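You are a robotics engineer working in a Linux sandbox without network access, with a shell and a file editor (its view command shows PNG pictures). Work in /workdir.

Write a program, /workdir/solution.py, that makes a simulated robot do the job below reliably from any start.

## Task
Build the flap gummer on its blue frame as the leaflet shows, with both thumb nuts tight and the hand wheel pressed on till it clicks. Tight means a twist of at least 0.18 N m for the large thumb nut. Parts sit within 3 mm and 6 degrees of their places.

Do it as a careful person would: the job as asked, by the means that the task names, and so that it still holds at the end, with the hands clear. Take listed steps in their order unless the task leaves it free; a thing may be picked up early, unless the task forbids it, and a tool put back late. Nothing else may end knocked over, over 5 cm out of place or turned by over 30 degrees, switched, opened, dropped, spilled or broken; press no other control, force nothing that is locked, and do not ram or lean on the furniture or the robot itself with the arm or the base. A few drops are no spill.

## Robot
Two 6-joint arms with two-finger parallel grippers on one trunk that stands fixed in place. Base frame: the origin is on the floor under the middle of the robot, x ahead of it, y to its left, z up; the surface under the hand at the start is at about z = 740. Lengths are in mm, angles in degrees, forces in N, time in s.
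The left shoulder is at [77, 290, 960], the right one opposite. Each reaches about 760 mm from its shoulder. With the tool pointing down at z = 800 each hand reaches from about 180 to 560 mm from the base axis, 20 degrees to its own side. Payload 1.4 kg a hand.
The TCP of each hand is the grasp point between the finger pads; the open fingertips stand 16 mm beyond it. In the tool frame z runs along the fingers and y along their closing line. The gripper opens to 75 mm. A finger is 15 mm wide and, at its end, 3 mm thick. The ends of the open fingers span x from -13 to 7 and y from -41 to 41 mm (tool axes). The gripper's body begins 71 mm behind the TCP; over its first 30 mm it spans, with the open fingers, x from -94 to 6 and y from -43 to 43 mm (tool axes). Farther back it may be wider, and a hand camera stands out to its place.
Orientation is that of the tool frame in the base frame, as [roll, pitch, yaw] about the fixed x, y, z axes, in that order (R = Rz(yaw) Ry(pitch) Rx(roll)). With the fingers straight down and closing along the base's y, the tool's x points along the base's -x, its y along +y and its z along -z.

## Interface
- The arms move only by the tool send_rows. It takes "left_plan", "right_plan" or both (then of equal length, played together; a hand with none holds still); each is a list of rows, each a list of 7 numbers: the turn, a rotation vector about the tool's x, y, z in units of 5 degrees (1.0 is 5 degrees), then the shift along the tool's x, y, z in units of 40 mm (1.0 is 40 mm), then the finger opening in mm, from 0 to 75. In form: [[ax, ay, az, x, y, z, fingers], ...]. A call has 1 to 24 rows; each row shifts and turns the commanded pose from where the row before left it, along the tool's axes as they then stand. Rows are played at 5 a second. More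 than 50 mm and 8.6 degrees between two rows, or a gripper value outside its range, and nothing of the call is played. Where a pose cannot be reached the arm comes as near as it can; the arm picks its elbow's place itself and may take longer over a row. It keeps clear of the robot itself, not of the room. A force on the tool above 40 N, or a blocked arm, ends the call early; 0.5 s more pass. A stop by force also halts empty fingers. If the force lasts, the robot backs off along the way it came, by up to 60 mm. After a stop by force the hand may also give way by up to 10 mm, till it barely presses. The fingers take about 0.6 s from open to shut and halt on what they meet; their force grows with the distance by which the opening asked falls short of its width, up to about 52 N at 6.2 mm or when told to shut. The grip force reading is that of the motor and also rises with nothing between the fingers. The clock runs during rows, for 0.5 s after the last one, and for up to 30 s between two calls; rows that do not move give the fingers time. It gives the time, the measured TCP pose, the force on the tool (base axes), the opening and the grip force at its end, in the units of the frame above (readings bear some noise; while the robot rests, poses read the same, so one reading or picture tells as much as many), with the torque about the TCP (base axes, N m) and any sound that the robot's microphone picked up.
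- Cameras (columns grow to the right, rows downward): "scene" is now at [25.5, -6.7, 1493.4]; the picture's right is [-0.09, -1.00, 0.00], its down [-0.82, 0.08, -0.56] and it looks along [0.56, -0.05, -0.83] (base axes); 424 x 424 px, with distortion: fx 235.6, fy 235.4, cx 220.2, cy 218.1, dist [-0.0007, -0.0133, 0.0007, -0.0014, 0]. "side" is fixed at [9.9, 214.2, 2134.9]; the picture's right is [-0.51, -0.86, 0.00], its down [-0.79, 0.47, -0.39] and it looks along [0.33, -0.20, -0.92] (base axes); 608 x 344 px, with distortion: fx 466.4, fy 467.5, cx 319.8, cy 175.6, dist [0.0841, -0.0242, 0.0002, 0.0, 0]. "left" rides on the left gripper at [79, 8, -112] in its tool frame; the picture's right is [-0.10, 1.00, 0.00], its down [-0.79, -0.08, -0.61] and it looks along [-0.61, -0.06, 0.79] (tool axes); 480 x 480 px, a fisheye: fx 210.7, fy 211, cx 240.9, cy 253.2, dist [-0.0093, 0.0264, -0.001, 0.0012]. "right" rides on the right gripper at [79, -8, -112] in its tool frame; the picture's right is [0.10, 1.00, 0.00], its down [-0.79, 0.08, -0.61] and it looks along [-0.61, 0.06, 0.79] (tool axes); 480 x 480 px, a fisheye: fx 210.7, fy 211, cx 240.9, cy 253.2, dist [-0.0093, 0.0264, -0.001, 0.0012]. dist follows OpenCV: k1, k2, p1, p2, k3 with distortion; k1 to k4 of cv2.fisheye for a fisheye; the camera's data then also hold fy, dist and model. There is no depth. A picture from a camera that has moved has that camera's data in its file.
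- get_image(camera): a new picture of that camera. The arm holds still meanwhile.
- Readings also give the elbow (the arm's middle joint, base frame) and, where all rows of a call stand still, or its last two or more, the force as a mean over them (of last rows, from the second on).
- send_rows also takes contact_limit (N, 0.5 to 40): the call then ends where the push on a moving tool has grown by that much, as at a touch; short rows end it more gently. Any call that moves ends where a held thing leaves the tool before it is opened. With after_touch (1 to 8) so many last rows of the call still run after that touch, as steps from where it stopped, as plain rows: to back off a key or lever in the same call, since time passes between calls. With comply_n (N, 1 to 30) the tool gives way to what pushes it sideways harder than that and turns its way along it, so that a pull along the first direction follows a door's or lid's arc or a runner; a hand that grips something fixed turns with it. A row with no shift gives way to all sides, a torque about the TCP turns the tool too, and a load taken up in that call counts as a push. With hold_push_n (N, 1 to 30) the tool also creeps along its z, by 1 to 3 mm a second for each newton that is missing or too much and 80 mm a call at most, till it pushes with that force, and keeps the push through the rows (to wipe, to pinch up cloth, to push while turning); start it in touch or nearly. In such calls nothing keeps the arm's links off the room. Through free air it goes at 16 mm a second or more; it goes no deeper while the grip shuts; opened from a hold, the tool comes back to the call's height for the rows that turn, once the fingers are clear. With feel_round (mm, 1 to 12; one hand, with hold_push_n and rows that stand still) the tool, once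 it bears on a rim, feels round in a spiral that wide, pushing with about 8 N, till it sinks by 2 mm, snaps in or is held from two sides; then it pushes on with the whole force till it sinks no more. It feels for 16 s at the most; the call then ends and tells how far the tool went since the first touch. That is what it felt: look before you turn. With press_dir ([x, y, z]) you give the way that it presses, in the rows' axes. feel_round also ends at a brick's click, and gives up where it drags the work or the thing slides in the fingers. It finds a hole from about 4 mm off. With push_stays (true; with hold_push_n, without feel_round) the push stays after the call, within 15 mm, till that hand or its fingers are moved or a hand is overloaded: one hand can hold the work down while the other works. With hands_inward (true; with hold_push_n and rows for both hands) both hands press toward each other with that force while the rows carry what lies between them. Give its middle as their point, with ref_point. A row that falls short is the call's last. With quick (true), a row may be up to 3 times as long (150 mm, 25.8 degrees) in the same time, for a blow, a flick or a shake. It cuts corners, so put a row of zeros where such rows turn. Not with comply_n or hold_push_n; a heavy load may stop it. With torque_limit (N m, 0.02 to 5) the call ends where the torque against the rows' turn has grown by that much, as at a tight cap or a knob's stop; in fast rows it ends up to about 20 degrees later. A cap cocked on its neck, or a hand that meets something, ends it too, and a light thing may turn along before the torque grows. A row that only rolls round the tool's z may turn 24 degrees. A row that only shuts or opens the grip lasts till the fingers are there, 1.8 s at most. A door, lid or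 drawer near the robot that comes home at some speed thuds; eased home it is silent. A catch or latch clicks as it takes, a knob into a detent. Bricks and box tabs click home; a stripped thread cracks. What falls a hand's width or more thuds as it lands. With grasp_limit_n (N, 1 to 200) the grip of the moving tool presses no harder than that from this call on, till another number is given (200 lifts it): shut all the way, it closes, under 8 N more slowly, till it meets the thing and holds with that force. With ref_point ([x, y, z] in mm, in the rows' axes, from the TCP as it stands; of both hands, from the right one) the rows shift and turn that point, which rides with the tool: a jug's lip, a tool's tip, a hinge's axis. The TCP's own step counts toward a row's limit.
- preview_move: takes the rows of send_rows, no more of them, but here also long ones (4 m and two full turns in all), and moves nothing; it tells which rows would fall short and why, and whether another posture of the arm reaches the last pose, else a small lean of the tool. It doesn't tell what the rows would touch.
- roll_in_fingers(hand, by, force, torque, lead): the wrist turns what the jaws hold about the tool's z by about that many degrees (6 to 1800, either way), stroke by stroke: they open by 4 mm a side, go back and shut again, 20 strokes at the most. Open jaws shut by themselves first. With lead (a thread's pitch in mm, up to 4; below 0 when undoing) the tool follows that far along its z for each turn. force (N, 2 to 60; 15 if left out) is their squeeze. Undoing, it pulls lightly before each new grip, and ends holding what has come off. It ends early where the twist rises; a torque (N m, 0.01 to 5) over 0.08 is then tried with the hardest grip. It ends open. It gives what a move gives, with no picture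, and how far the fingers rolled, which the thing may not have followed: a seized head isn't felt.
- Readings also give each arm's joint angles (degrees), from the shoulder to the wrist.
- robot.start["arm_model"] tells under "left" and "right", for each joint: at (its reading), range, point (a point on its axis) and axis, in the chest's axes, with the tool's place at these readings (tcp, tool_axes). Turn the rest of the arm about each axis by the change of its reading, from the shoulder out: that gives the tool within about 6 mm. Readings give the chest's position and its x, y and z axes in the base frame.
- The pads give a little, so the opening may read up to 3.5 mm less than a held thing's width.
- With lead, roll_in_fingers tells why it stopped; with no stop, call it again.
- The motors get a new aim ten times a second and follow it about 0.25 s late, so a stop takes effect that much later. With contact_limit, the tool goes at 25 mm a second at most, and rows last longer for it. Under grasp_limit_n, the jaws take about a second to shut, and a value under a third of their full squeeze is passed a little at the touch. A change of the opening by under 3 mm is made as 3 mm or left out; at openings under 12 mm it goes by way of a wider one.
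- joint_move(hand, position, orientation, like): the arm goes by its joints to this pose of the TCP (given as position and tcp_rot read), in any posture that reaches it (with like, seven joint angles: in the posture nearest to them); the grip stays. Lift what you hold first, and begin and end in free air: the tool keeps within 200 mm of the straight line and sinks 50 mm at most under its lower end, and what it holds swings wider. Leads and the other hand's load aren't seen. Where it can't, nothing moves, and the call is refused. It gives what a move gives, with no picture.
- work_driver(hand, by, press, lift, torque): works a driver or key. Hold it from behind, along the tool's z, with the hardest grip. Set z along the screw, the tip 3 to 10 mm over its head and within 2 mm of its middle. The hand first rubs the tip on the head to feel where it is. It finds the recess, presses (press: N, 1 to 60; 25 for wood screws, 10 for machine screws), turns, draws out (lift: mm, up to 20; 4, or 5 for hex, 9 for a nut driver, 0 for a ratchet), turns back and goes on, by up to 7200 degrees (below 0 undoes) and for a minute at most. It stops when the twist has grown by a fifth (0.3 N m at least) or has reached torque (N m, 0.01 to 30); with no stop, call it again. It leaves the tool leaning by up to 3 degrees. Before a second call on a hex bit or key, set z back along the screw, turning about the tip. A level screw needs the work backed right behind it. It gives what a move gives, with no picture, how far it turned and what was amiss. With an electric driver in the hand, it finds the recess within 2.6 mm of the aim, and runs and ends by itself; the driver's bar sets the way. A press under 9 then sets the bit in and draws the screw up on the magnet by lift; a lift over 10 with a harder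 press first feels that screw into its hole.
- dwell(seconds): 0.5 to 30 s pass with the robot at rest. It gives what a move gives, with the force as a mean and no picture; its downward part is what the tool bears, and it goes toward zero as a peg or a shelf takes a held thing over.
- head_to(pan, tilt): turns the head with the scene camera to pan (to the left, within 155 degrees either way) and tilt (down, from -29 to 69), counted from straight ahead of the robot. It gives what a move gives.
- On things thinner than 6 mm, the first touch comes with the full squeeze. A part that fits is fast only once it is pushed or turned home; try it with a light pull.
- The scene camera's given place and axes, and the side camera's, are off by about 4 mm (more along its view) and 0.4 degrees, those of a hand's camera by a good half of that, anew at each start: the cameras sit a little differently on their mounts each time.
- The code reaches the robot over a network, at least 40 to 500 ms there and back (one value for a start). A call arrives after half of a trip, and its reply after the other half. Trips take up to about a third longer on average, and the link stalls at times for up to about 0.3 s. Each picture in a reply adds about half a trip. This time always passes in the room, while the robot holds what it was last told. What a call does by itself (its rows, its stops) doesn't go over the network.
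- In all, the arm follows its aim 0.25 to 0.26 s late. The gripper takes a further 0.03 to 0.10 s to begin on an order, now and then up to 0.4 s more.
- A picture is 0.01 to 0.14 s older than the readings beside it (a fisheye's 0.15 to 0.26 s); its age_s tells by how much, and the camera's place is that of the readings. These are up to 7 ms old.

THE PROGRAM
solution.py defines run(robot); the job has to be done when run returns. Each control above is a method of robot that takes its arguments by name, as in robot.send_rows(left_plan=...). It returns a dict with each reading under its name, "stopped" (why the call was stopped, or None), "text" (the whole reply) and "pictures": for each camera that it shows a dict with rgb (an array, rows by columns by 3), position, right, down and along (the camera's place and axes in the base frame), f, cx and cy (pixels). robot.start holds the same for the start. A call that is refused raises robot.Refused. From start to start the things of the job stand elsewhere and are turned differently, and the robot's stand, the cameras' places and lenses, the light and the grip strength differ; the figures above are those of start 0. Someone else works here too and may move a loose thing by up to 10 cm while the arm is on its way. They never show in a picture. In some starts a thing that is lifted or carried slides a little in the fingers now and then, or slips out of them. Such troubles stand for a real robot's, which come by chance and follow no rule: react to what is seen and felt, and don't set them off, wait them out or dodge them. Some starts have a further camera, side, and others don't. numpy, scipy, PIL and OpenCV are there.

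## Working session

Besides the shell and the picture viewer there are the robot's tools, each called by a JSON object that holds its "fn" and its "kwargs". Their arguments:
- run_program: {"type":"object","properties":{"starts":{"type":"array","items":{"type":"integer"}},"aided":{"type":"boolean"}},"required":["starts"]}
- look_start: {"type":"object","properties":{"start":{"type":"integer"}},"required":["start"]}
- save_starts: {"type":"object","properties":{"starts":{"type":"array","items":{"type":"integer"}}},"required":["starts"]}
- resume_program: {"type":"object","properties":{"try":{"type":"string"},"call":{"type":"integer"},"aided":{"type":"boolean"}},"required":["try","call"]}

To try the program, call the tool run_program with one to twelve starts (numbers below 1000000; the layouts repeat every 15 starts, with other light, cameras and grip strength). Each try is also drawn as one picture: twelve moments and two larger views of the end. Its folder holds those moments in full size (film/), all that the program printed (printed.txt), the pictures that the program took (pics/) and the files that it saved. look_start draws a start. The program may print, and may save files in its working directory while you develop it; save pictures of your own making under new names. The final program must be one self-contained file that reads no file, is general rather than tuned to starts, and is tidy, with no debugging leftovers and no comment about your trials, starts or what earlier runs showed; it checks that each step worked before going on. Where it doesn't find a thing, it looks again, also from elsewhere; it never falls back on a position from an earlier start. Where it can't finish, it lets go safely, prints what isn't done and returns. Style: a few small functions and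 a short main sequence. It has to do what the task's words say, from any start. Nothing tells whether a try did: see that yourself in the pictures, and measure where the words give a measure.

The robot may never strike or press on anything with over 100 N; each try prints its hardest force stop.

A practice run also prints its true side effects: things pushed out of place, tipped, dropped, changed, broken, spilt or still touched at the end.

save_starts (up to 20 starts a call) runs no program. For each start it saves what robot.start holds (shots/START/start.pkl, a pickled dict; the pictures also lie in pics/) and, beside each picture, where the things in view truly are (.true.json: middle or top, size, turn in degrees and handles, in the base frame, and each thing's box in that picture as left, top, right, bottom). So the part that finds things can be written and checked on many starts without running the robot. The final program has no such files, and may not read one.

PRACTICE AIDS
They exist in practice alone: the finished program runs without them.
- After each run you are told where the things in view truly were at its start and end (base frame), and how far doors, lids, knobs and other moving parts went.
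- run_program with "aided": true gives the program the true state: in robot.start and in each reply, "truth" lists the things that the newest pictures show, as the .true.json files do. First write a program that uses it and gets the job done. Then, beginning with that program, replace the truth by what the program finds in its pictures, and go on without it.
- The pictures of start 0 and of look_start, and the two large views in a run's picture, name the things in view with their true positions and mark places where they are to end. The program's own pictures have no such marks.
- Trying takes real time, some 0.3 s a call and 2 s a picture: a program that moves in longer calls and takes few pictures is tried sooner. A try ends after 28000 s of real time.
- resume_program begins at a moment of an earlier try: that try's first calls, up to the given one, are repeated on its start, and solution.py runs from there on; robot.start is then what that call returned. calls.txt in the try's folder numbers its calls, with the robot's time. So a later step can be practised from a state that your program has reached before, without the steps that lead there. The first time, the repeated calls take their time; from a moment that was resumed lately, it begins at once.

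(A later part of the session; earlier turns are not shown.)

```bash
cd /workdir && wc -l src/*.py && cat src/g_handling.py
```

```text
    86 src/a_geometry.py
   150 src/b_shapes.py
    97 src/b_things.py
   189 src/c_vision.py
   211 src/d_arm.py
   291 src/e_finding.py
   186 src/f_planning.py
   346 src/g_handling.py
    88 src/h_survey.py
   179 src/i_frame.py
   121 src/j_fasten.py
    94 src/k_main.py
  2038 total


# ---------------------------------------------------------------- handling parts

class Work:
    """The robot's hands and what is known about the bench."""

    def __init__(self, robot):
        self.hands, self.frame = [Hand(robot, "left"), Hand(robot, "right")], Thing("frame", on_bench(0, 0, 0))
        self.things, self.bench, self.reserved, self.mishaps, self.lost, self.tours = [self.frame], None, [], [], [], 0

    @property
    def mounted(self):
        return [thing for thing in self.things if thing.on is self.frame]

    @property
    def loose(self):
        return [thing for thing in self.besides(self.frame) if thing.kind in KINDS and not thing.on]

    def besides(self, *things):
        return [thing for thing in self.things if thing not in things]

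    def forget(self, *parts):
        """Strikes out parts whose places are in doubt; they will be sought there first."""
        self.things = self.besides(*parts)
        self.lost += [(part.kind, part.place) for part in parts]

    def in_frame(self, part):
        return (inv(self.frame.pose) @ part.pose)[:3, 3]


def lifted(tool, height):
    return shift(z=height - tool[2, 3]) @ tool


def park(work, hand):
    joints = np.array([60 * hand.side, -25, 15, -10, 0, 0.0])
    if np.abs(hand.joints - joints).max() > 8:
        cross(work, hand, hand.tool_at(joints))


def travel(work, hand, goal):
    """Takes a hand up, over everything and down to a pose, once the other hand is out of the way."""
    park(work, work.hands[hand.side > 0])
    cross(work, hand, goal)


def cross(work, hand, goal):
    start, load = hand.pose, carry(hand.held.local, hand.held.shape.points[::9]) if hand.held else np.zeros((1, 3))
    for height in max(start[2, 3], goal[2, 3]) + np.arange(0, 260, 20):
        over = np.linspace(*(hand.nearest(lifted(tool, height)) for tool in (start, goal)), 24)
        points = np.hstack([hand.hull(over, max(hand.gap, hand.opening)), carry(hand.tool_at(over), load)])
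        low, inner = points[points[..., 2] < BENCH + 150], hand.tool_at(over)[:, :2, 3]
        midway = (norm(low[:, :2] - inner[0]) > 130) & (norm(low[:, :2] - inner[-1]) > 130)
        if (clearance(points, work.besides(hand.held)).min() > 18 and points[..., 2].min() > BENCH + 50
                and not (work.bench and work.bench.at(work.bench.strange, low[midway]).any())):
            break
    hand.glide([*hand.way(start, lifted(start, height)), *over, *hand.way(lifted(goal, height), goal)])
    hand.jump(hand.aim)


def track(work, view, thing, spread, reach=0, guess=None):
    """Fits a thing in a view near where it is thought to be."""
    kind, others = KINDS[thing.kind], work.besides(thing)
    guess, start = thing.pose if guess is None else guess, thing.pose
    spread = np.where(["roller" not in thing.kind, 1, kind.period, 1, 1, 1], spread, .01)
    try:
        if reach:
            guess = start = slide(view, thing.shape, guess, reach, others)[0]
        return refine(view, thing.shape, guess, spread, others, start=start)
    except Trouble:
        return Fit(view, guess, 0, None)


def see_frame(work, view, reach=0):
    frame = work.frame
    guess, fits = levelled("frame", frame.pose), []
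    for wider, yaw in ((reach, 0), (10, 0), (25, 0), *[(25 + yaw, s * yaw) for yaw in (5, 11, 17) for s in BOTH]):
        fits.append(track(work, view, frame, [1, 1, 3, 5, 5, 4], wider, guess @ pose(about("z", yaw))))
        if fits[-1].share > .38:
            break
    fit = max(fits, key=lambda fit: fit.share)
    if fit.share < .27:
        raise Trouble("the frame is not where it was")
    frame.put(fit.pose)


def see_held(work, view):
    """Measures how the held part lies in the fingers, which leave it free only along their pads. Of the wheel and
    of the small parts a picture tells neither the tilt nor the distance."""
    hand, part = view.hand, view.hand.held
    closing, start, fits = np.abs(part.local[1, :3]), part.local, []
    free = np.where([part.kind == "wheel", False, part.kind in SMALL], .04, 1)
    for tilt, along, down in ((0, 0, 0), (0, -5, 0), (0, 5, 0), (0, 0, 5), (0, 0, -5), (-12, 0, 0), (12, 0, 0)):
        slid = free * (along * np.cross(closing, UP) - down * UP)
        part.local = inv(PAD) @ pose(about("y", free.min() * tilt)) @ PAD @ start @ shift(*slid)
        fits.append(track(work, view, part, np.r_[.7 + 3 * free.min() * closing, free * (3 - 2.6 * closing)]))
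        if fits[0].share > .44:
            break
    fit = max(fits, key=lambda fit: fit.share * (1.5 if fit is fits[0] else 1))
    part.put(fit.pose, hand)
    if fit.share < .25:
        part.local = start
        raise Trouble(f"the {part.kind} is not in the fingers as it was")


def see_lying(work, hand, part, reach):
    """Measures where a part lies, and which way round."""
    view, flips = hand.look(), (0, 180) if KINDS[part.kind].period == 360 and reach > 9 else (0,)
    spread = in_axes(part.pose, [1, 1, 6, reach / 2 + 1, reach / 2 + 1, 2.5])
    fit = max((track(work, view, part, spread, reach, pose(about("z", flip) @ part.pose[:3, :3], part.place)) for flip in flips),
              key=lambda fit: fit.share)
    if fit.share < (.33 if norm((fit.pose - part.pose)[:2, 3]) < 25 else .45):
        raise Trouble(f"the {part.kind} is not where it was")
    part.put(fit.pose)


def along_sight(part, eye, rise):
    """Shifts a part along the line of sight, where a picture tells least, till it lies that much higher."""
    ray = part.place - eye
    part.put(shift(*ray * rise / ray[2]) @ part.pose, part.on)


def widest(work, part, tool, least, most):
    """The widest opening between these two that keeps the fingers well off all but the part."""
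    gaps, others = range(int(min(most, 75)), int(least), -4), work.besides(part)
    return next((gap for gap in gaps if clearance(carry(tool, finger_points(gap)), others) > 6), min(least, 75))


def shut_on(hand, part, width):
    hand.grip(0, KINDS[part.kind].squeeze)
    if abs(hand.gap - width + 1.5) > 4 or not hand.gripping:
        raise Trouble(f"the fingers did not get the {part.kind}")
    hand.held = part


def close_in(hand, part, goal):
    """Brings the open fingers around a part. Where they reach down to the bench, its level corrects the part's place."""
    def height(tool):
        return carry(tool, finger_points(round(hand.opening)))[:, 2].min() - part.corners[:, 2].min()

    eye, touch = hand.eye, height(goal()) < 1.5
    for _ in range(2):
        hand.move(shift(z=6 * touch) @ goal(), .3)
        hand.settle(goal(), goal()[:3, 3], np.array([2, 2, 2, 1.5, 1.5, 1.2]), touch, 3)
        if touch:
            hand.dip(hand.pose[:3, 3], height(hand.pose) + 8)
            along_sight(part, eye, height(hand.pose) - 1.7)
        if not touch or norm((hand.pose - goal())[:3, 3]) < 3.5:
            return


def pick(work, part, leg):
    """Takes a part up, unless it turns out to lie so differently that a new plan is due."""
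    hand, grasp, expected = leg.hand, leg.grasp, part.pose
    approach = inv(part.pose) @ leg.source @ grasp.tool

    def goal():
        return pose((levelled(part.kind, part.pose) @ approach)[:3, :3], (part.pose @ approach)[:3, 3])

    hand.opening = 75
    travel(work, hand, shift(z=75) @ goal())
    see_lying(work, hand, part, 20)
    off = difference(expected, part.pose)
    if norm(off[:3]) > 12 or norm(off[3:]) > 15 or hand.margin(goal()) < .5:
        part.put(levelled(part.kind, part.pose))
        return False
    hand.opening = widest(work, part, goal(), leg.opening, min(grasp.width + 36, grasp.width * 3.6))
    try:
        hand.move(shift(z=part.corners[:, 2].max() + 22 - goal()[2, 3]) @ goal(), .6)
        see_lying(work, hand, part, 0)
    except Trouble:
        hand.move(shift(z=75) @ goal())
        see_lying(work, hand, part, 0)
    close_in(hand, part, goal)
    off = difference(hand.pose, goal()) * [0, 1, 0, 1, 0, 1]
    shut_on(hand, part, grasp.width)
    part.put(hand.pose @ nudge(off) @ inv(grasp.tool), hand)
    hand.move(shift(z=35) @ hand.pose, .6)
    return True


def draw_nearer(work, part):
    """Presses the shut fingertips on a part that lies too far off, or on the trough's floor, and slides it inward,
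    partly along its length, and mostly so if it is narrow enough to topple."""
    hand = min(work.hands, key=lambda hand: norm(hand.shoulder - part.place))
    inward, sizes = unit((hand.shoulder - part.place) * [1, 1, 0]), np.ptp(part.shape.corners, axis=0)
    axis = part.pose[:3, sizes.argmax()] * [1, 1, 0]
    axis *= np.sign(axis @ inward) * (sizes.max() > 50 and KINDS[part.kind].period > 0)
    way, swing = unit(inward + axis * (3.5 if sizes[2] > sizes[:2].min() else 1)), np.degrees(np.arctan2(-inward[1], -inward[0]))

    def tools(turns):
        spot = np.r_[(part.corners.mean(0) + axis * sizes.max() / 4)[:2], part.corners[:, 2].max() + 2]
        return pose(turns, spot - (part.kind == "trough") * (21 * UP + 8 * inward)) @ shift(z=-16)

    turns = np.array([about("z", swing) @ about("y", -tilt) @ about("z", spin) @ DOWN
                      for tilt in range(0, 62, 3) for spin in range(-110, 111, 10)])
    costs = strain(hand, tools(turns), 30) + 20 * turns[:, 2, 2]
    costs = [cost + crowding(hand, tool, 0, work.besides(part), 1) if np.isfinite(cost) else cost
             for cost, tool in zip(costs, tools(turns))]
    if not np.isfinite(min(costs)):
        raise Trouble(f"the {part.kind} is out of reach")
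    hand.opening, turned = 75, turns[np.argmin(costs)]
    travel(work, hand, shift(z=80) @ tools(turned))
    see_lying(work, hand, part, 20)
    hand.grip(0)
    lower(hand, shift(z=6) @ tools(turned))
    tip = (hand.pose @ shift(z=16))[:3, 3]
    hand.dip(tip, 14)
    part.put(part.pose, hand)
    hand.lead = hand.give(hand.joints, tip, 2 * way - 4 * UP)
    for stage in line(hand.pose, shift(*way * (40 if part.kind == "table" else 60)) @ hand.pose, 20):
        hand.move(stage, .15, False)
    part.put(levelled(part.kind, part.pose))
    release(hand)
    hand.grip(75)
    see_lying(work, hand, part, 30)


def holding(hand, where):
    """The tool's pose that brings the held part to where."""
    return where @ inv(hand.held.local)


def release(hand, away=50 * UP, opening=None):
    """Stops pushing, opens the fingers and takes them away."""
    hand.lead, hand.held = np.zeros(6), None
    hand.grip(hand.opening, hand.squeeze)
    hand.grip(opening or min(75, hand.gap + 20))
    hand.move(shift(*away) @ hand.pose, .5, False)


def let_go(work, hand, on=None, away=40 * UP):
    part = hand.held
    part.put(part.pose, on)
    release(hand, away, widest(work, part, hand.pose, hand.gap + 8, hand.gap + 22))


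def lower(hand, goal, free=True):
    """Goes to a pose in short stages, each of which makes up for the error of the one before."""
    for stage in line(hand.pose, goal, 24):
        hand.move(stage, .3, free)


def set_down(work, hand, where, anyhow=False):
    """Sets the held part on the bench, unless it meets something well above it."""
    part = hand.held
    travel(work, hand, holding(hand, shift(z=30) @ where))
    with contextlib.suppress(Trouble):
        see_held(work, hand.look())
    lower(hand, holding(hand, shift(z=8) @ where))
    hand.move(holding(hand, shift(z=-7) @ where), .2, False)
    if part.place[2] > where[2, 3] + 14 and not anyhow:
        work.bench.bare = work.bench.bare > work.bench.covered([part.corners], 30)
        raise Trouble(f"something is in the way of the {part.kind}")
    let_go(work, hand)
    part.put(levelled(part.kind, part.pose))


def line_up(work, hand, where, dip):
    """Brings the held part to a pose in the frame's axes, by what the camera sees of both."""
    turns = min(1.5, 45 / hand.held.shape.radius)
    for _ in range(2):
        view, before = hand.look(), hand.joints
        see_held(work, view)
        see_frame(work, view)
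        goal = work.frame.pose @ where
        hand.settle(holding(hand, goal), goal[:3, 3], np.array([1.2, 1.2, turns, .6, .6, .6]), dip)
        if np.abs(hand.joints - before).max() < .7:
            break


def enter(work, hand, seat, gate, depth=5):
    """Lines the held part up over the mouth of a fit and lowers it in; tries to either side if it catches."""
    part, mouth = hand.held, shift(z=gate - seat[2, 3]) @ seat
    for ahead, aside in ((0, 0), (0, 0), (1.5, 0), (-1.5, 0), (0, 1.2), (0, -1.2), (3, 0), (-3, 0)):
        lower(hand, holding(hand, work.frame.pose @ shift(z=7) @ mouth))
        sight = unit((part.place - hand.eye) @ work.frame.pose[:3, :3] * [1, 1, 0])
        line_up(work, hand, shift(*ahead * sight + aside * np.cross(UP, sight)) @ mouth, True)
        hand.dip(part.place, work.in_frame(part)[2] - gate + 12)
        high = work.in_frame(part)[2] - gate
        if high < max(-depth, seat[2, 3] + 2.5 - gate):
            return
        if part.kind in SMALL and abs(high) < 3.5:
            along_sight(part, hand.eye, -high)
    raise Trouble(f"the {part.kind} does not go in")


def arrive(work, hand, where):
    """Brings the held part to a pose in the frame's axes, from afar."""
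    travel(work, hand, holding(hand, work.frame.pose @ where))
    view = hand.look()
    see_held(work, view)
    see_frame(work, view, 12)


def sink(work, hand, seat):
    """Lowers the held part along its guides. One that jams is held loosely, so that it can right itself."""
    part, level, kind = hand.held, seat[2, 3], KINDS[hand.held.kind]
    for squeeze in (kind.squeeze, 7 + 3 * kind.weight):
        hand.squeeze = squeeze
        lower(hand, holding(hand, work.frame.pose @ shift(z=-5) @ seat), False)
        if work.in_frame(part)[2] < level + 2.5:
            return True
    if work.in_frame(part)[2] > level + max(5, .6 * (kind.gates[-1] - level)):
        hand.squeeze = kind.squeeze
        raise Trouble(f"the {part.kind} sticks on its way down")
    return False


def see_mounted(work, view, part, seat, heights):
    """Looks for a part at these heights over its seat. Gives by how much it is turned and shifted, if it shows."""
    see_frame(work, view)
    fits = []
    for height in heights:
        part.put(work.frame.pose @ shift(z=height) @ seat, work.frame)
        fits.append(track(work, view, part, [2, 2, 2, 1.2, 1.2, 2]))
    fit = max(fits, key=lambda fit: fit.share + .1 * (fit is fits[0]))
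    part.put(work.frame.pose @ seat, work.frame)
    return np.r_[difference(part.pose, fit.pose)[:3], (fit.pose - part.pose)[:3, 3]] if fit.share > .22 else None


def mount(work, hand, seat):
    """Lowers the held part to its seat and lets go of it; if it does not sit well, takes it again and starts over."""
    part, frame, width = hand.held, work.frame, hand.gap + 1
    gates, level = KINDS[part.kind].gates, seat[2, 3]
    arrive(work, hand, shift(z=gates[0] + 30 - level) @ seat)
    for last in (False, False, False, True):
        local, sunk = part.local, False
        try:
            for gate in gates:
                enter(work, hand, seat, gate)
            local, sunk = part.local, sink(work, hand, seat)
        except Trouble:
            if hand.gripping:
                raise
        let_go(work, hand, frame, (gates[0] + 15 - level) * UP)
        off = see_mounted(work, hand.look(), part, seat, (0, 6, 12, 20, 30))
        if off is None and not sunk:
            break
        if off is None or norm(off[:3]) < 4 and norm(off[3:]) < 5.5 or sunk and last:
            return
        lower(hand, frame.pose @ shift(z=max(0, off[5])) @ seat @ inv(local))
        shut_on(hand, part, width)
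        part.on, part.local = hand, local
    raise Trouble(f"the {part.kind} does not sit at its place")
```

```bash
cd /workdir && cat src/a_geometry.py src/b_things.py src/d_arm.py
```

```text
"""Builds the flap gummer with two soft arms, guided by the hand cameras. Lengths in mm, angles in degrees."""
import collections
import contextlib
import functools
import itertools

import cv2
import numpy as np
from scipy.optimize import least_squares
from scipy.spatial import ConvexHull
from scipy.spatial.transform import Rotation

BENCH = 740.0
FIRM = 200
DOWN = np.diag([-1.0, 1, -1])
UP = np.array([0.0, 0, 1])


class Trouble(Exception):
    """A step did not work out, but may be tried again."""


class Unfinished(Exception):
    """The job cannot be finished."""


# ---------------------------------------------------------------- geometry

def turn(vector):
    return Rotation.from_rotvec(np.array(vector, float), degrees=True).as_matrix()


def rotvec(rotation):
    return Rotation.from_matrix(rotation[..., :3, :3]).as_rotvec(degrees=True)


def about(axis, angle):
    return turn(np.multiply.outer(angle, np.eye(3)["xyz".index(axis)]))


def pose(rotation=np.eye(3), place=(0, 0, 0)):
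    out = np.zeros(np.broadcast_shapes(np.shape(rotation)[:-2], np.shape(place)[:-1]) + (4, 4))
    out[..., :3, :3], out[..., :3, 3], out[..., 3, 3] = rotation, place, 1
    return out


def shift(x=0, y=0, z=0):
    return pose(place=(x, y, z))


def on_bench(x, y, yaw):
    return pose(about("z", yaw), np.stack(np.broadcast_arrays(x, y, BENCH), -1))


def nudge(six):
    """The pose for a rotation vector and a shift."""
    return pose(turn(six[:3]), six[3:])


def difference(a, b):
    """The rotation vector and shift, in a's axes, that lead from a to b."""
    step = inv(a) @ b
    return np.concatenate([rotvec(step), step[..., :3, 3]], -1)


def carry(where, points):
    return np.asarray(points) @ np.swapaxes(where[..., :3, :3], -1, -2) + where[..., None, :3, 3]


def unit(vector):
    return vector / (norm(vector)[..., None] + 1e-12)


def norm(vector):
    return np.sqrt(np.einsum("...i,...i", vector, vector))


def line(a, b, step=12.0):
    """Poses on the straight way from a to b, without a."""
    six = difference(a, b)
    count = int(max(norm(six[3:]) / step, norm(six[:3]) / 4)) + 1
    return [a @ nudge(six * (i + 1) / count) for i in range(count)]


inv = np.linalg.inv



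# ---------------------------------------------------------------- the kit

# count: how many there are. rest: the height of the shape's origin when it lies ready. level, colour: where in the
# shape it is sought, and what shows there. period: the turn after which it looks the same (0: round). weight: in N.
# grips: the usual one first. gates: the heights in the frame at which it enters a fit. squeeze: the grip's force.
Kind = collections.namedtuple("Kind", "count rest level colour period weight grips gates squeeze", defaults=(0, (), (), FIRM))
# The axis that the fingers close along, the width there, the height of the pads, the lowest level for the fingertips,
# how far along the part they may be from its middle, and where across it they close.
Grip = collections.namedtuple("Grip", "axis width height lowest reach across", defaults=(0, 0))
KINDS = {
    "frame": Kind(1, 0, 21.8, "blue", 360),
    "block": Kind(4, 0, 15, "bronze", 180, .8, [Grip("x", 20.6, 24, 1), Grip("y", 26.6, 24, 1)], [106]),
    "trough": Kind(1, 0, 22.8, "steel", 180, 1, [Grip("y", 50, 14, 6, 60), Grip("x", 2.5, 18, 13, 0, 75)], [110, 78, 28]),
    "brass roller": Kind(1, 25, 0, "brass", 360, 5.3, [Grip("y", 34, -2, -12, 20)], [114, 81]),
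    "wiper": Kind(1, 0, 6.6, "yellow", 360, 1.5, [Grip("y", 8.2, 15, 13, 40)], [103, 59]),
    "red roller": Kind(1, 25, 0, "red", 180, 1.5, [Grip("y", 27.8, -1, -12, 40)], [114]),
    "cap": Kind(2, 0, 8.4, "steel", 180, .6, [Grip("y", 57.8, 4, 0), Grip("x", 22, 4, 0, 18)], [137, 120]),
    "buffer": Kind(2, 0, 9.3, "black", 0, 0, [Grip("y", 18, 4, 0)], [137], 11),
    "nut": Kind(2, 0, 12.1, "brass", 0, .4, [Grip("y", 25, 6, 0)], [137]),
    "wheel": Kind(1, 0, 23, "black", 0, .5, [Grip("y", 54, 19, 2)]),
    "table": Kind(1, 14, 5.8, "cream", 180, .7, [Grip("y", 56, 3, -1, 66)], [83.6]),
    "fence": Kind(2, 0, 15.6, "orange", 180, .2, [Grip("y", 51.6, 6, 0), Grip("x", 14, 6, 0, 16)], [83.6]),
}
# Parts so small that a picture does not tell how far away they are.
SMALL = ("cap", "buffer", "nut", "fence")
# How the parts may come to lie after a fall, as turns of their shapes.
FALLS = {"block": [(90, 0, 0), (0, 90, 0), (180, 0, 0)], "fence": [(0, 90, 0)], "buffer": [(90, 0, 0)], "nut": [(90, 0, 0)],
         "wheel": [(40, 0, 0), (180, 0, 0)], "table": [(0, 0, 0)], "brass roller": [(0, 0, 0)], "red roller": [(0, 0, 0)]}
# The leaflet's steps: each part with its seat in the frame's axes.
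STEPS = [
    *[("block", shift(s * 90, 15.4, 45.5)) for s in BOTH],
    ("trough", shift(0, 15.4, 23)),
    ("brass roller", shift(0, 15.4, 54.5)),
    ("wiper", shift(0, 53.3, 48.5)),
    *[("block", shift(s * 90, 15.4, 76.5)) for s in BOTH],
    ("red roller", shift(0, 15.4, 85.5)),
    *[("cap", shift(s * 90, 15.4, 108.5)) for s in BOTH],
    *[("buffer", shift(s * 90, 35.4, 117.2)) for s in BOTH],
    *[("nut", shift(s * 90, 35.4, 127)) for s in BOTH],
    ("wheel", pose(about("y", 90), (106, 15.4, 54.5))),
    ("table", shift(0, -37.1, 64)),
    *[("fence", shift(s * 66, -37.1, 69.8)) for s in BOTH],
]


class Thing:
    """A thing on the bench, or one that rides on a hand or on the frame."""

    def __init__(self, kind, where):
        self.kind, self.shape, self.on, self.local = kind, SHAPES[kind], None, where

    @property
    def pose(self):
        return self.on.pose @ self.local if self.on else self.local

    @property
    def place(self):
        return self.pose[:3, 3]

    @property
    def corners(self):
        return carry(self.pose, self.shape.corners)

    def put(self, where, on=None):
        self.on, self.local = on, inv(on.pose) @ where if on else where


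@functools.lru_cache
def symmetries(kind):
    """The turns that leave a part as it was."""
    period = KINDS[kind].period or 15
    rolls = np.arange(0, 360, 15) if "roller" in kind else [0]
    return pose(about("z", np.arange(0, 360, period))[:, None] @ about("x", rolls)).reshape(-1, 4, 4)


def alike(kind, where, wanted):
    """Of the poses that are as good as where, the one that is turned most like wanted."""
    poses = where @ symmetries(kind)
    return poses[(poses * wanted)[:, :3, :3].sum((1, 2)).argmax()]


def stances(kind):
    """The ways a thing may rest on the bench; in the first it lies ready."""
    shape, fallen = SHAPES[kind], [turn(fall) for fall in FALLS.get(kind, ())]
    return [shift(z=KINDS[kind].rest), *[pose(r, [*-r[:2] @ shape.middle, -(shape.corners @ r[2]).min()]) for r in fallen]]


def levelled(kind, where):
    """The pose of a thing that rests on the bench, nearest to a measured one."""
    ways = (np.array(stances(kind))[:, None] @ symmetries(kind)).reshape(-1, 4, 4)
    flat = where @ inv(ways)
    yaws = np.degrees(np.arctan2(flat[:, 1, 0] - flat[:, 0, 1], flat[:, 0, 0] + flat[:, 1, 1]))
    poses = on_bench(0, 0, yaws) @ ways
    poses[:, :2, 3] = where[:2, 3]
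    return poses[norm(difference(where, poses)).argmin()]


# ---------------------------------------------------------------- arms

LOWEST = np.array([-145, -88, -72, -178, -80, -118.0])
HIGHEST = np.array([145, 118, 85, -2, 80, 118.0])
UPPER_ARM, FOREARM, WRIST, TOOL = np.array([(0, 0, 264), (245, 0, 60), (0, 0, -74), (-44, 0, -166.3)])
# For each joint: its stiffness in N mm a degree, the middle and half the width of the band of aims in which friction
# holds it, by how much it scatters in a small step, and by how many rows it trails the shoulder.
STIFFNESS = np.array([1400, 1400, 1400, 175, 175, 175])
SAG, SLACK = np.array([0, -.3, -.15, 0, 0, 0]), np.array([.33, 1.5, .85, 1.1, 1.1, .8])
SCATTER, LAG = np.array([.07, .25, .25, .14, .1, .12]), np.array([0, 0, 0, .6, .6, .6])


def links(side, joints):
    """The poses of elbow, wrist and tool for the joint angles of the left (side 1) or right (-1) arm."""
    swing, shoulder, elbow, pitch, roll, spin = np.moveaxis(joints, -1, 0)
    elbow = (shift(60, 300 * side, 960) @ pose(about("z", swing)) @ pose(about("y", shoulder), (20, 0, 0))
             @ pose(about("y", elbow), UPPER_ARM))
    wrist = elbow @ pose(about("y", pitch), FOREARM)
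    return elbow, wrist, wrist @ pose(about("x", roll) @ about("z", spin), WRIST) @ pose(DOWN, TOOL)


def inverse(side, tool):
    """The joint angles for one or many poses of the tool; out of reach, the elbow's goes beyond its range."""
    rotation = tool[..., :3, :3] @ DOWN
    x, y, z = np.moveaxis(tool[..., :3, 3] - rotation @ TOOL - [60, 300 * side, 960], -1, 0)
    swing = np.arctan2(y, x)
    cos, sin = np.cos(swing)[..., None], np.sin(swing)[..., None]
    ahead, aside = cos * rotation[..., 0, :] + sin * rotation[..., 1, :], cos * rotation[..., 1, :] - sin * rotation[..., 0, :]
    pitch = np.arctan2(ahead[..., 2], rotation[..., 2, 2])
    x, z, upper, fore = np.hypot(x, y) - 20 + 74 * np.sin(pitch), z + 74 * np.cos(pitch), norm(UPPER_ARM), norm(FOREARM)
    bend = np.arccos(np.clip((x * x + z * z - upper ** 2 - fore ** 2) / (2 * upper * fore), -1, 1))
    shoulder = np.arctan2(x, z) - np.arctan2(fore * np.sin(bend), upper + fore * np.cos(bend))
    elbow = bend - np.arctan2(FOREARM[0], FOREARM[2])
    return np.degrees(np.stack([swing, shoulder, elbow, pitch - shoulder - elbow, -np.arcsin(aside[..., 2].clip(-1, 1)),
                                np.arctan2(aside[..., 0], aside[..., 1])], -1))


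class Hand:
    """One arm with its gripper and camera. It is steered by its joint angles, which are soft and stick."""

    def __init__(self, robot, name):
        self.robot, self.name, self.side = robot, name, 1 if name == "left" else -1
        self.shoulder = np.array([60, 300 * self.side, 960])
        self.offsets, self.sag, self.slack = np.zeros(6), SAG, SLACK
        self.lead, self.opening, self.squeeze, self.held, self.heard = np.zeros(6), 75.0, FIRM, None, ""
        self.read(robot.start)
        self.aim = self.joints
        camera = robot.start["pictures"][name]
        axes = turn(rotvec(np.transpose([camera["right"], camera["down"], camera["along"]])))
        self.mount = inv(self.pose) @ pose(axes, camera["position"])

    def read(self, reply):
        name, side = self.name, self.side
        rough = np.delete(reply[name + "_joint angles"], 2) * [-side, 1, 1, 1, side, side] - [0, 0, 90, 90, 90 * side, 0]
        rotation = Rotation.from_euler("xyz", reply[name + "_tcp_rot"], degrees=True).as_matrix()
        self.joints = np.clip(inverse(side, pose(rotation, reply[name + "_position"])), rough - .1, rough + .1)
        self.gap, self.reply = reply[name + "_width"], reply
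        self.heard += "".join(row for row in reply["text"].splitlines() if "heard" in row)

    def tool_at(self, joints):
        return links(self.side, joints + self.offsets)[2]

    @property
    def pose(self):
        return self.tool_at(self.joints)

    @property
    def eye(self):
        return (self.pose @ self.mount)[:3, 3]

    @property
    def gripping(self):
        return self.gap > 1.2 and self.reply[self.name + "_grip_force"] > 4

    def joints_for(self, tool):
        return inverse(self.side, tool) - self.offsets

    def margin(self, tool, which=slice(6)):
        """How far the joints stay from the ends of their ranges at these poses; the elbow's counts less."""
        joints = self.joints_for(tool)
        return (np.minimum(joints - LOWEST, HIGHEST - joints) * [1, 1, .5, 1, 1, 1])[..., which].min(-1)

    def nearest(self, tool):
        """The joint angles for a pose, which is leant outward as far as the reach demands."""
        axis = unit(np.cross(tool[:3, 3] - self.shoulder, UP))
        leant = pose(turn(np.outer(np.arange(0, 60, .5), axis)) @ tool[:3, :3], tool[:3, 3])
        return np.clip(self.joints_for(leant[np.minimum(self.margin(leant, slice(1, 4)), 1).argmax()]), LOWEST, HIGHEST)

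    def hull(self, joints, gap):
        """Points on fingers, gripper and forearm."""
        elbow, wrist, tool = links(self.side, joints + self.offsets)
        under = [(x, y, z) for x, z in ((40, -35), (100, 15), (160, 25), (220, 20)) for y in (-25, 25)]
        motors = [(x, y, z) for x in (-95, -30, 35) for y in (-30, 30) for z in (-105, -30)]
        gripper = np.vstack([finger_points(round(gap)), HOUSING])
        return np.concatenate([carry(tool, gripper), carry(elbow, under), carry(wrist, motors)], -2)

    def slopes(self, joints, place):
        """How the tool turns, and how a place on it shifts, for a degree of each joint."""
        tools = self.tool_at(joints + np.eye(7, 6, -1) / 100)
        marks = tools @ inv(tools[0]) @ shift(*place)
        return difference(marks[0], marks[1:]) * 100

    def look(self):
        return View(self.robot.get_image(camera=self.name)["pictures"][self.name], self)

    def jump(self, joints):
        """Goes by the joints; afterwards the aim is known for certain."""
        goal = links(self.side, joints)[2]
        angles = Rotation.from_matrix(goal[:3, :3]).as_euler("xyz", degrees=True)
        with contextlib.suppress(self.robot.Refused):
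            self.read(self.robot.joint_move(hand=self.name, position=goal[:3, 3].tolist(), orientation=angles.tolist()))
        self.aim = joints

    def rows(self, aims):
        """The rows that lead the aim through these joint angles."""
        rows = []
        for aim in np.clip(aims, LOWEST, HIGHEST):
            for count in itertools.count(1):
                poses = links(self.side, np.linspace(self.aim, aim, count + 1))[2]
                steps = difference(poses[:-1], poses[1:])
                if norm(steps[:, :3]).max() < 8.4 and norm(steps[:, 3:]).max() < 48:
                    break
            rows += [[*step.tolist(), float(self.opening)] for step in steps / [5, 5, 5, 40, 40, 40]]
            self.aim = aim
        return rows

    def play(self, aims, again=True):
        rows = self.rows(aims)
        for first in range(0, len(rows), 24):
            self.read(self.robot.send_rows(grasp_limit_n=self.squeeze, **{self.name + "_plan": rows[first:first + 24]}))
            if self.reply["stopped"] or "out of reach" in self.reply["text"]:
                reason = self.reply["stopped"] or "out of reach"
                self.jump(self.joints)
                if again and "left the tool" in reason and (self.gripping or not self.held):
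                    return self.play(aims[norm(np.array(aims) - self.aim).argmin():], False)
                raise Trouble(f"the {self.name} arm was stopped: {reason}")

    def give(self, joints, place, force, torque=(0, 0, 0)):
        """By how much the joints give way when the tool exerts a force at a place, and a torque in N mm."""
        slopes = self.slopes(joints, place)
        return (np.degrees(slopes[:, 3:]) @ force + slopes[:, :3] @ torque) / STIFFNESS

    def bias(self, joints):
        """By how much the aim has to lead the joints to bear the arm and what it holds, and to push as intended."""
        if not self.held:
            return self.sag + self.lead
        place = (self.tool_at(joints) @ self.held.local)[:3, 3]
        return self.sag + self.lead + self.give(joints, place, UP * KINDS[self.held.kind].weight)

    def follow(self, path, free=True):
        """Drags the joints through these angles, then lets them rest in the middle of their friction. In free air,
        what they fall short by corrects the idea of that friction."""
        aims, start, stuck, way = [], self.joints, self.joints, np.zeros(6)
        for goal, speed in zip(path, np.gradient([start, *path, path[-1]], axis=0)[1:]):
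            moving = np.abs(goal - stuck) > .08
            way, stuck = np.where(moving, np.sign(goal - stuck), way), np.where(moving, goal, stuck)
            rest = stuck + self.bias(stuck)
            aims.append(rest + way * self.slack + LAG * speed)
        self.play([*aims, *[rest + way * self.slack] * 2, rest])
        if free:
            short = np.clip(way * (stuck - self.joints), -.8, .8)
            short = np.where(np.abs(self.joints - start) < .1, np.maximum(short, .3 * SLACK * np.abs(way)), short)
            self.slack = np.clip(self.slack + .4 * short, .7 * SLACK, 1.8 * SLACK)
            self.sag = np.clip(self.sag + .3 * short * way, SAG - SLACK, SAG + SLACK)

    def glide(self, path, pace=1.0, free=True):
        """Follows a path of joint angles with a soft start and stop; pace 1 is about 170 mm a second."""
        path = np.vstack([self.joints, *path])
        tools = self.tool_at(path)
        steps = difference(tools[:-1], tools[1:])
        gone = np.cumsum([0, *np.maximum(norm(steps[:, :3]) / 6.5, norm(steps[:, 3:]) / 34) + 1e-6]) / pace
        count = int(gone[-1] + min(4, 1 + 2 * gone[-1]))
        speeds = np.minimum(np.minimum(np.arange(count), np.arange(count)[::-1]) + .7, 3.5)
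        times = np.cumsum(speeds) / speeds.sum() * gone[-1]
        self.follow(np.transpose([np.interp(times, gone, angles) for angles in path.T]), free)

    def way(self, start, goal):
        return [self.nearest(tool) for tool in line(start, goal)]

    def move(self, goal, pace=1.0, free=True):
        self.glide(self.way(self.pose, goal), pace, free)

    def grip(self, opening, squeeze=FIRM):
        rows, self.opening, self.squeeze = 3 + int(abs(opening - self.gap) / 25), opening, squeeze
        self.play([self.joints + self.bias(self.joints)] * rows)
        for _ in range(3):
            if opening == 0 and self.reply[self.name + "_grip_force"] < .6 * min(squeeze, 40):
                self.play([self.aim] * 4)

    def settle(self, goal, place, spread, dip=False, tries=6):
        """Brings the tool to a pose with as few joints as will do. spread: the turns and the shifts at a place
        that are tolerable. With dip the shoulder stays, so that the goal is reached later by that joint alone."""
        for _ in range(tries):
            here = carry(self.pose @ inv(goal), place)[0]
            error = np.r_[rotvec(goal @ inv(self.pose)), place - here] / spread
            slopes, choices = self.slopes(self.joints, here) / spread, []
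            for moved in itertools.product((0, 1), (1,) if dip else (0, 1), *[(0, 1)] * 4):
                step = np.linalg.lstsq(slopes.T * moved, error, rcond=None)[0]
                noise = SCATTER * norm(slopes) * moved * [1, not dip, 1, 1, 1, 1]
                choices.append((norm(error - step @ slopes) ** 2 + noise @ noise + .2 * sum(moved), step))
            step = min(choices, key=lambda choice: choice[0])[1] * [1, not dip, 1, 1, 1, 1]
            if np.abs(step).max() < .08 or choices[0][0] < 1.2:
                return
            self.follow([self.joints + step + np.sign(step.round(3)) * .05])

    def dip(self, place, depth):
        """Lowers a place on the tool by the shoulder alone, which keeps the other joints' errors out of it."""
        angle = -depth / self.slopes(self.joints, place)[1, 5]
        self.glide([self.joints + np.eye(6)[1] * angle], .1, False)
```

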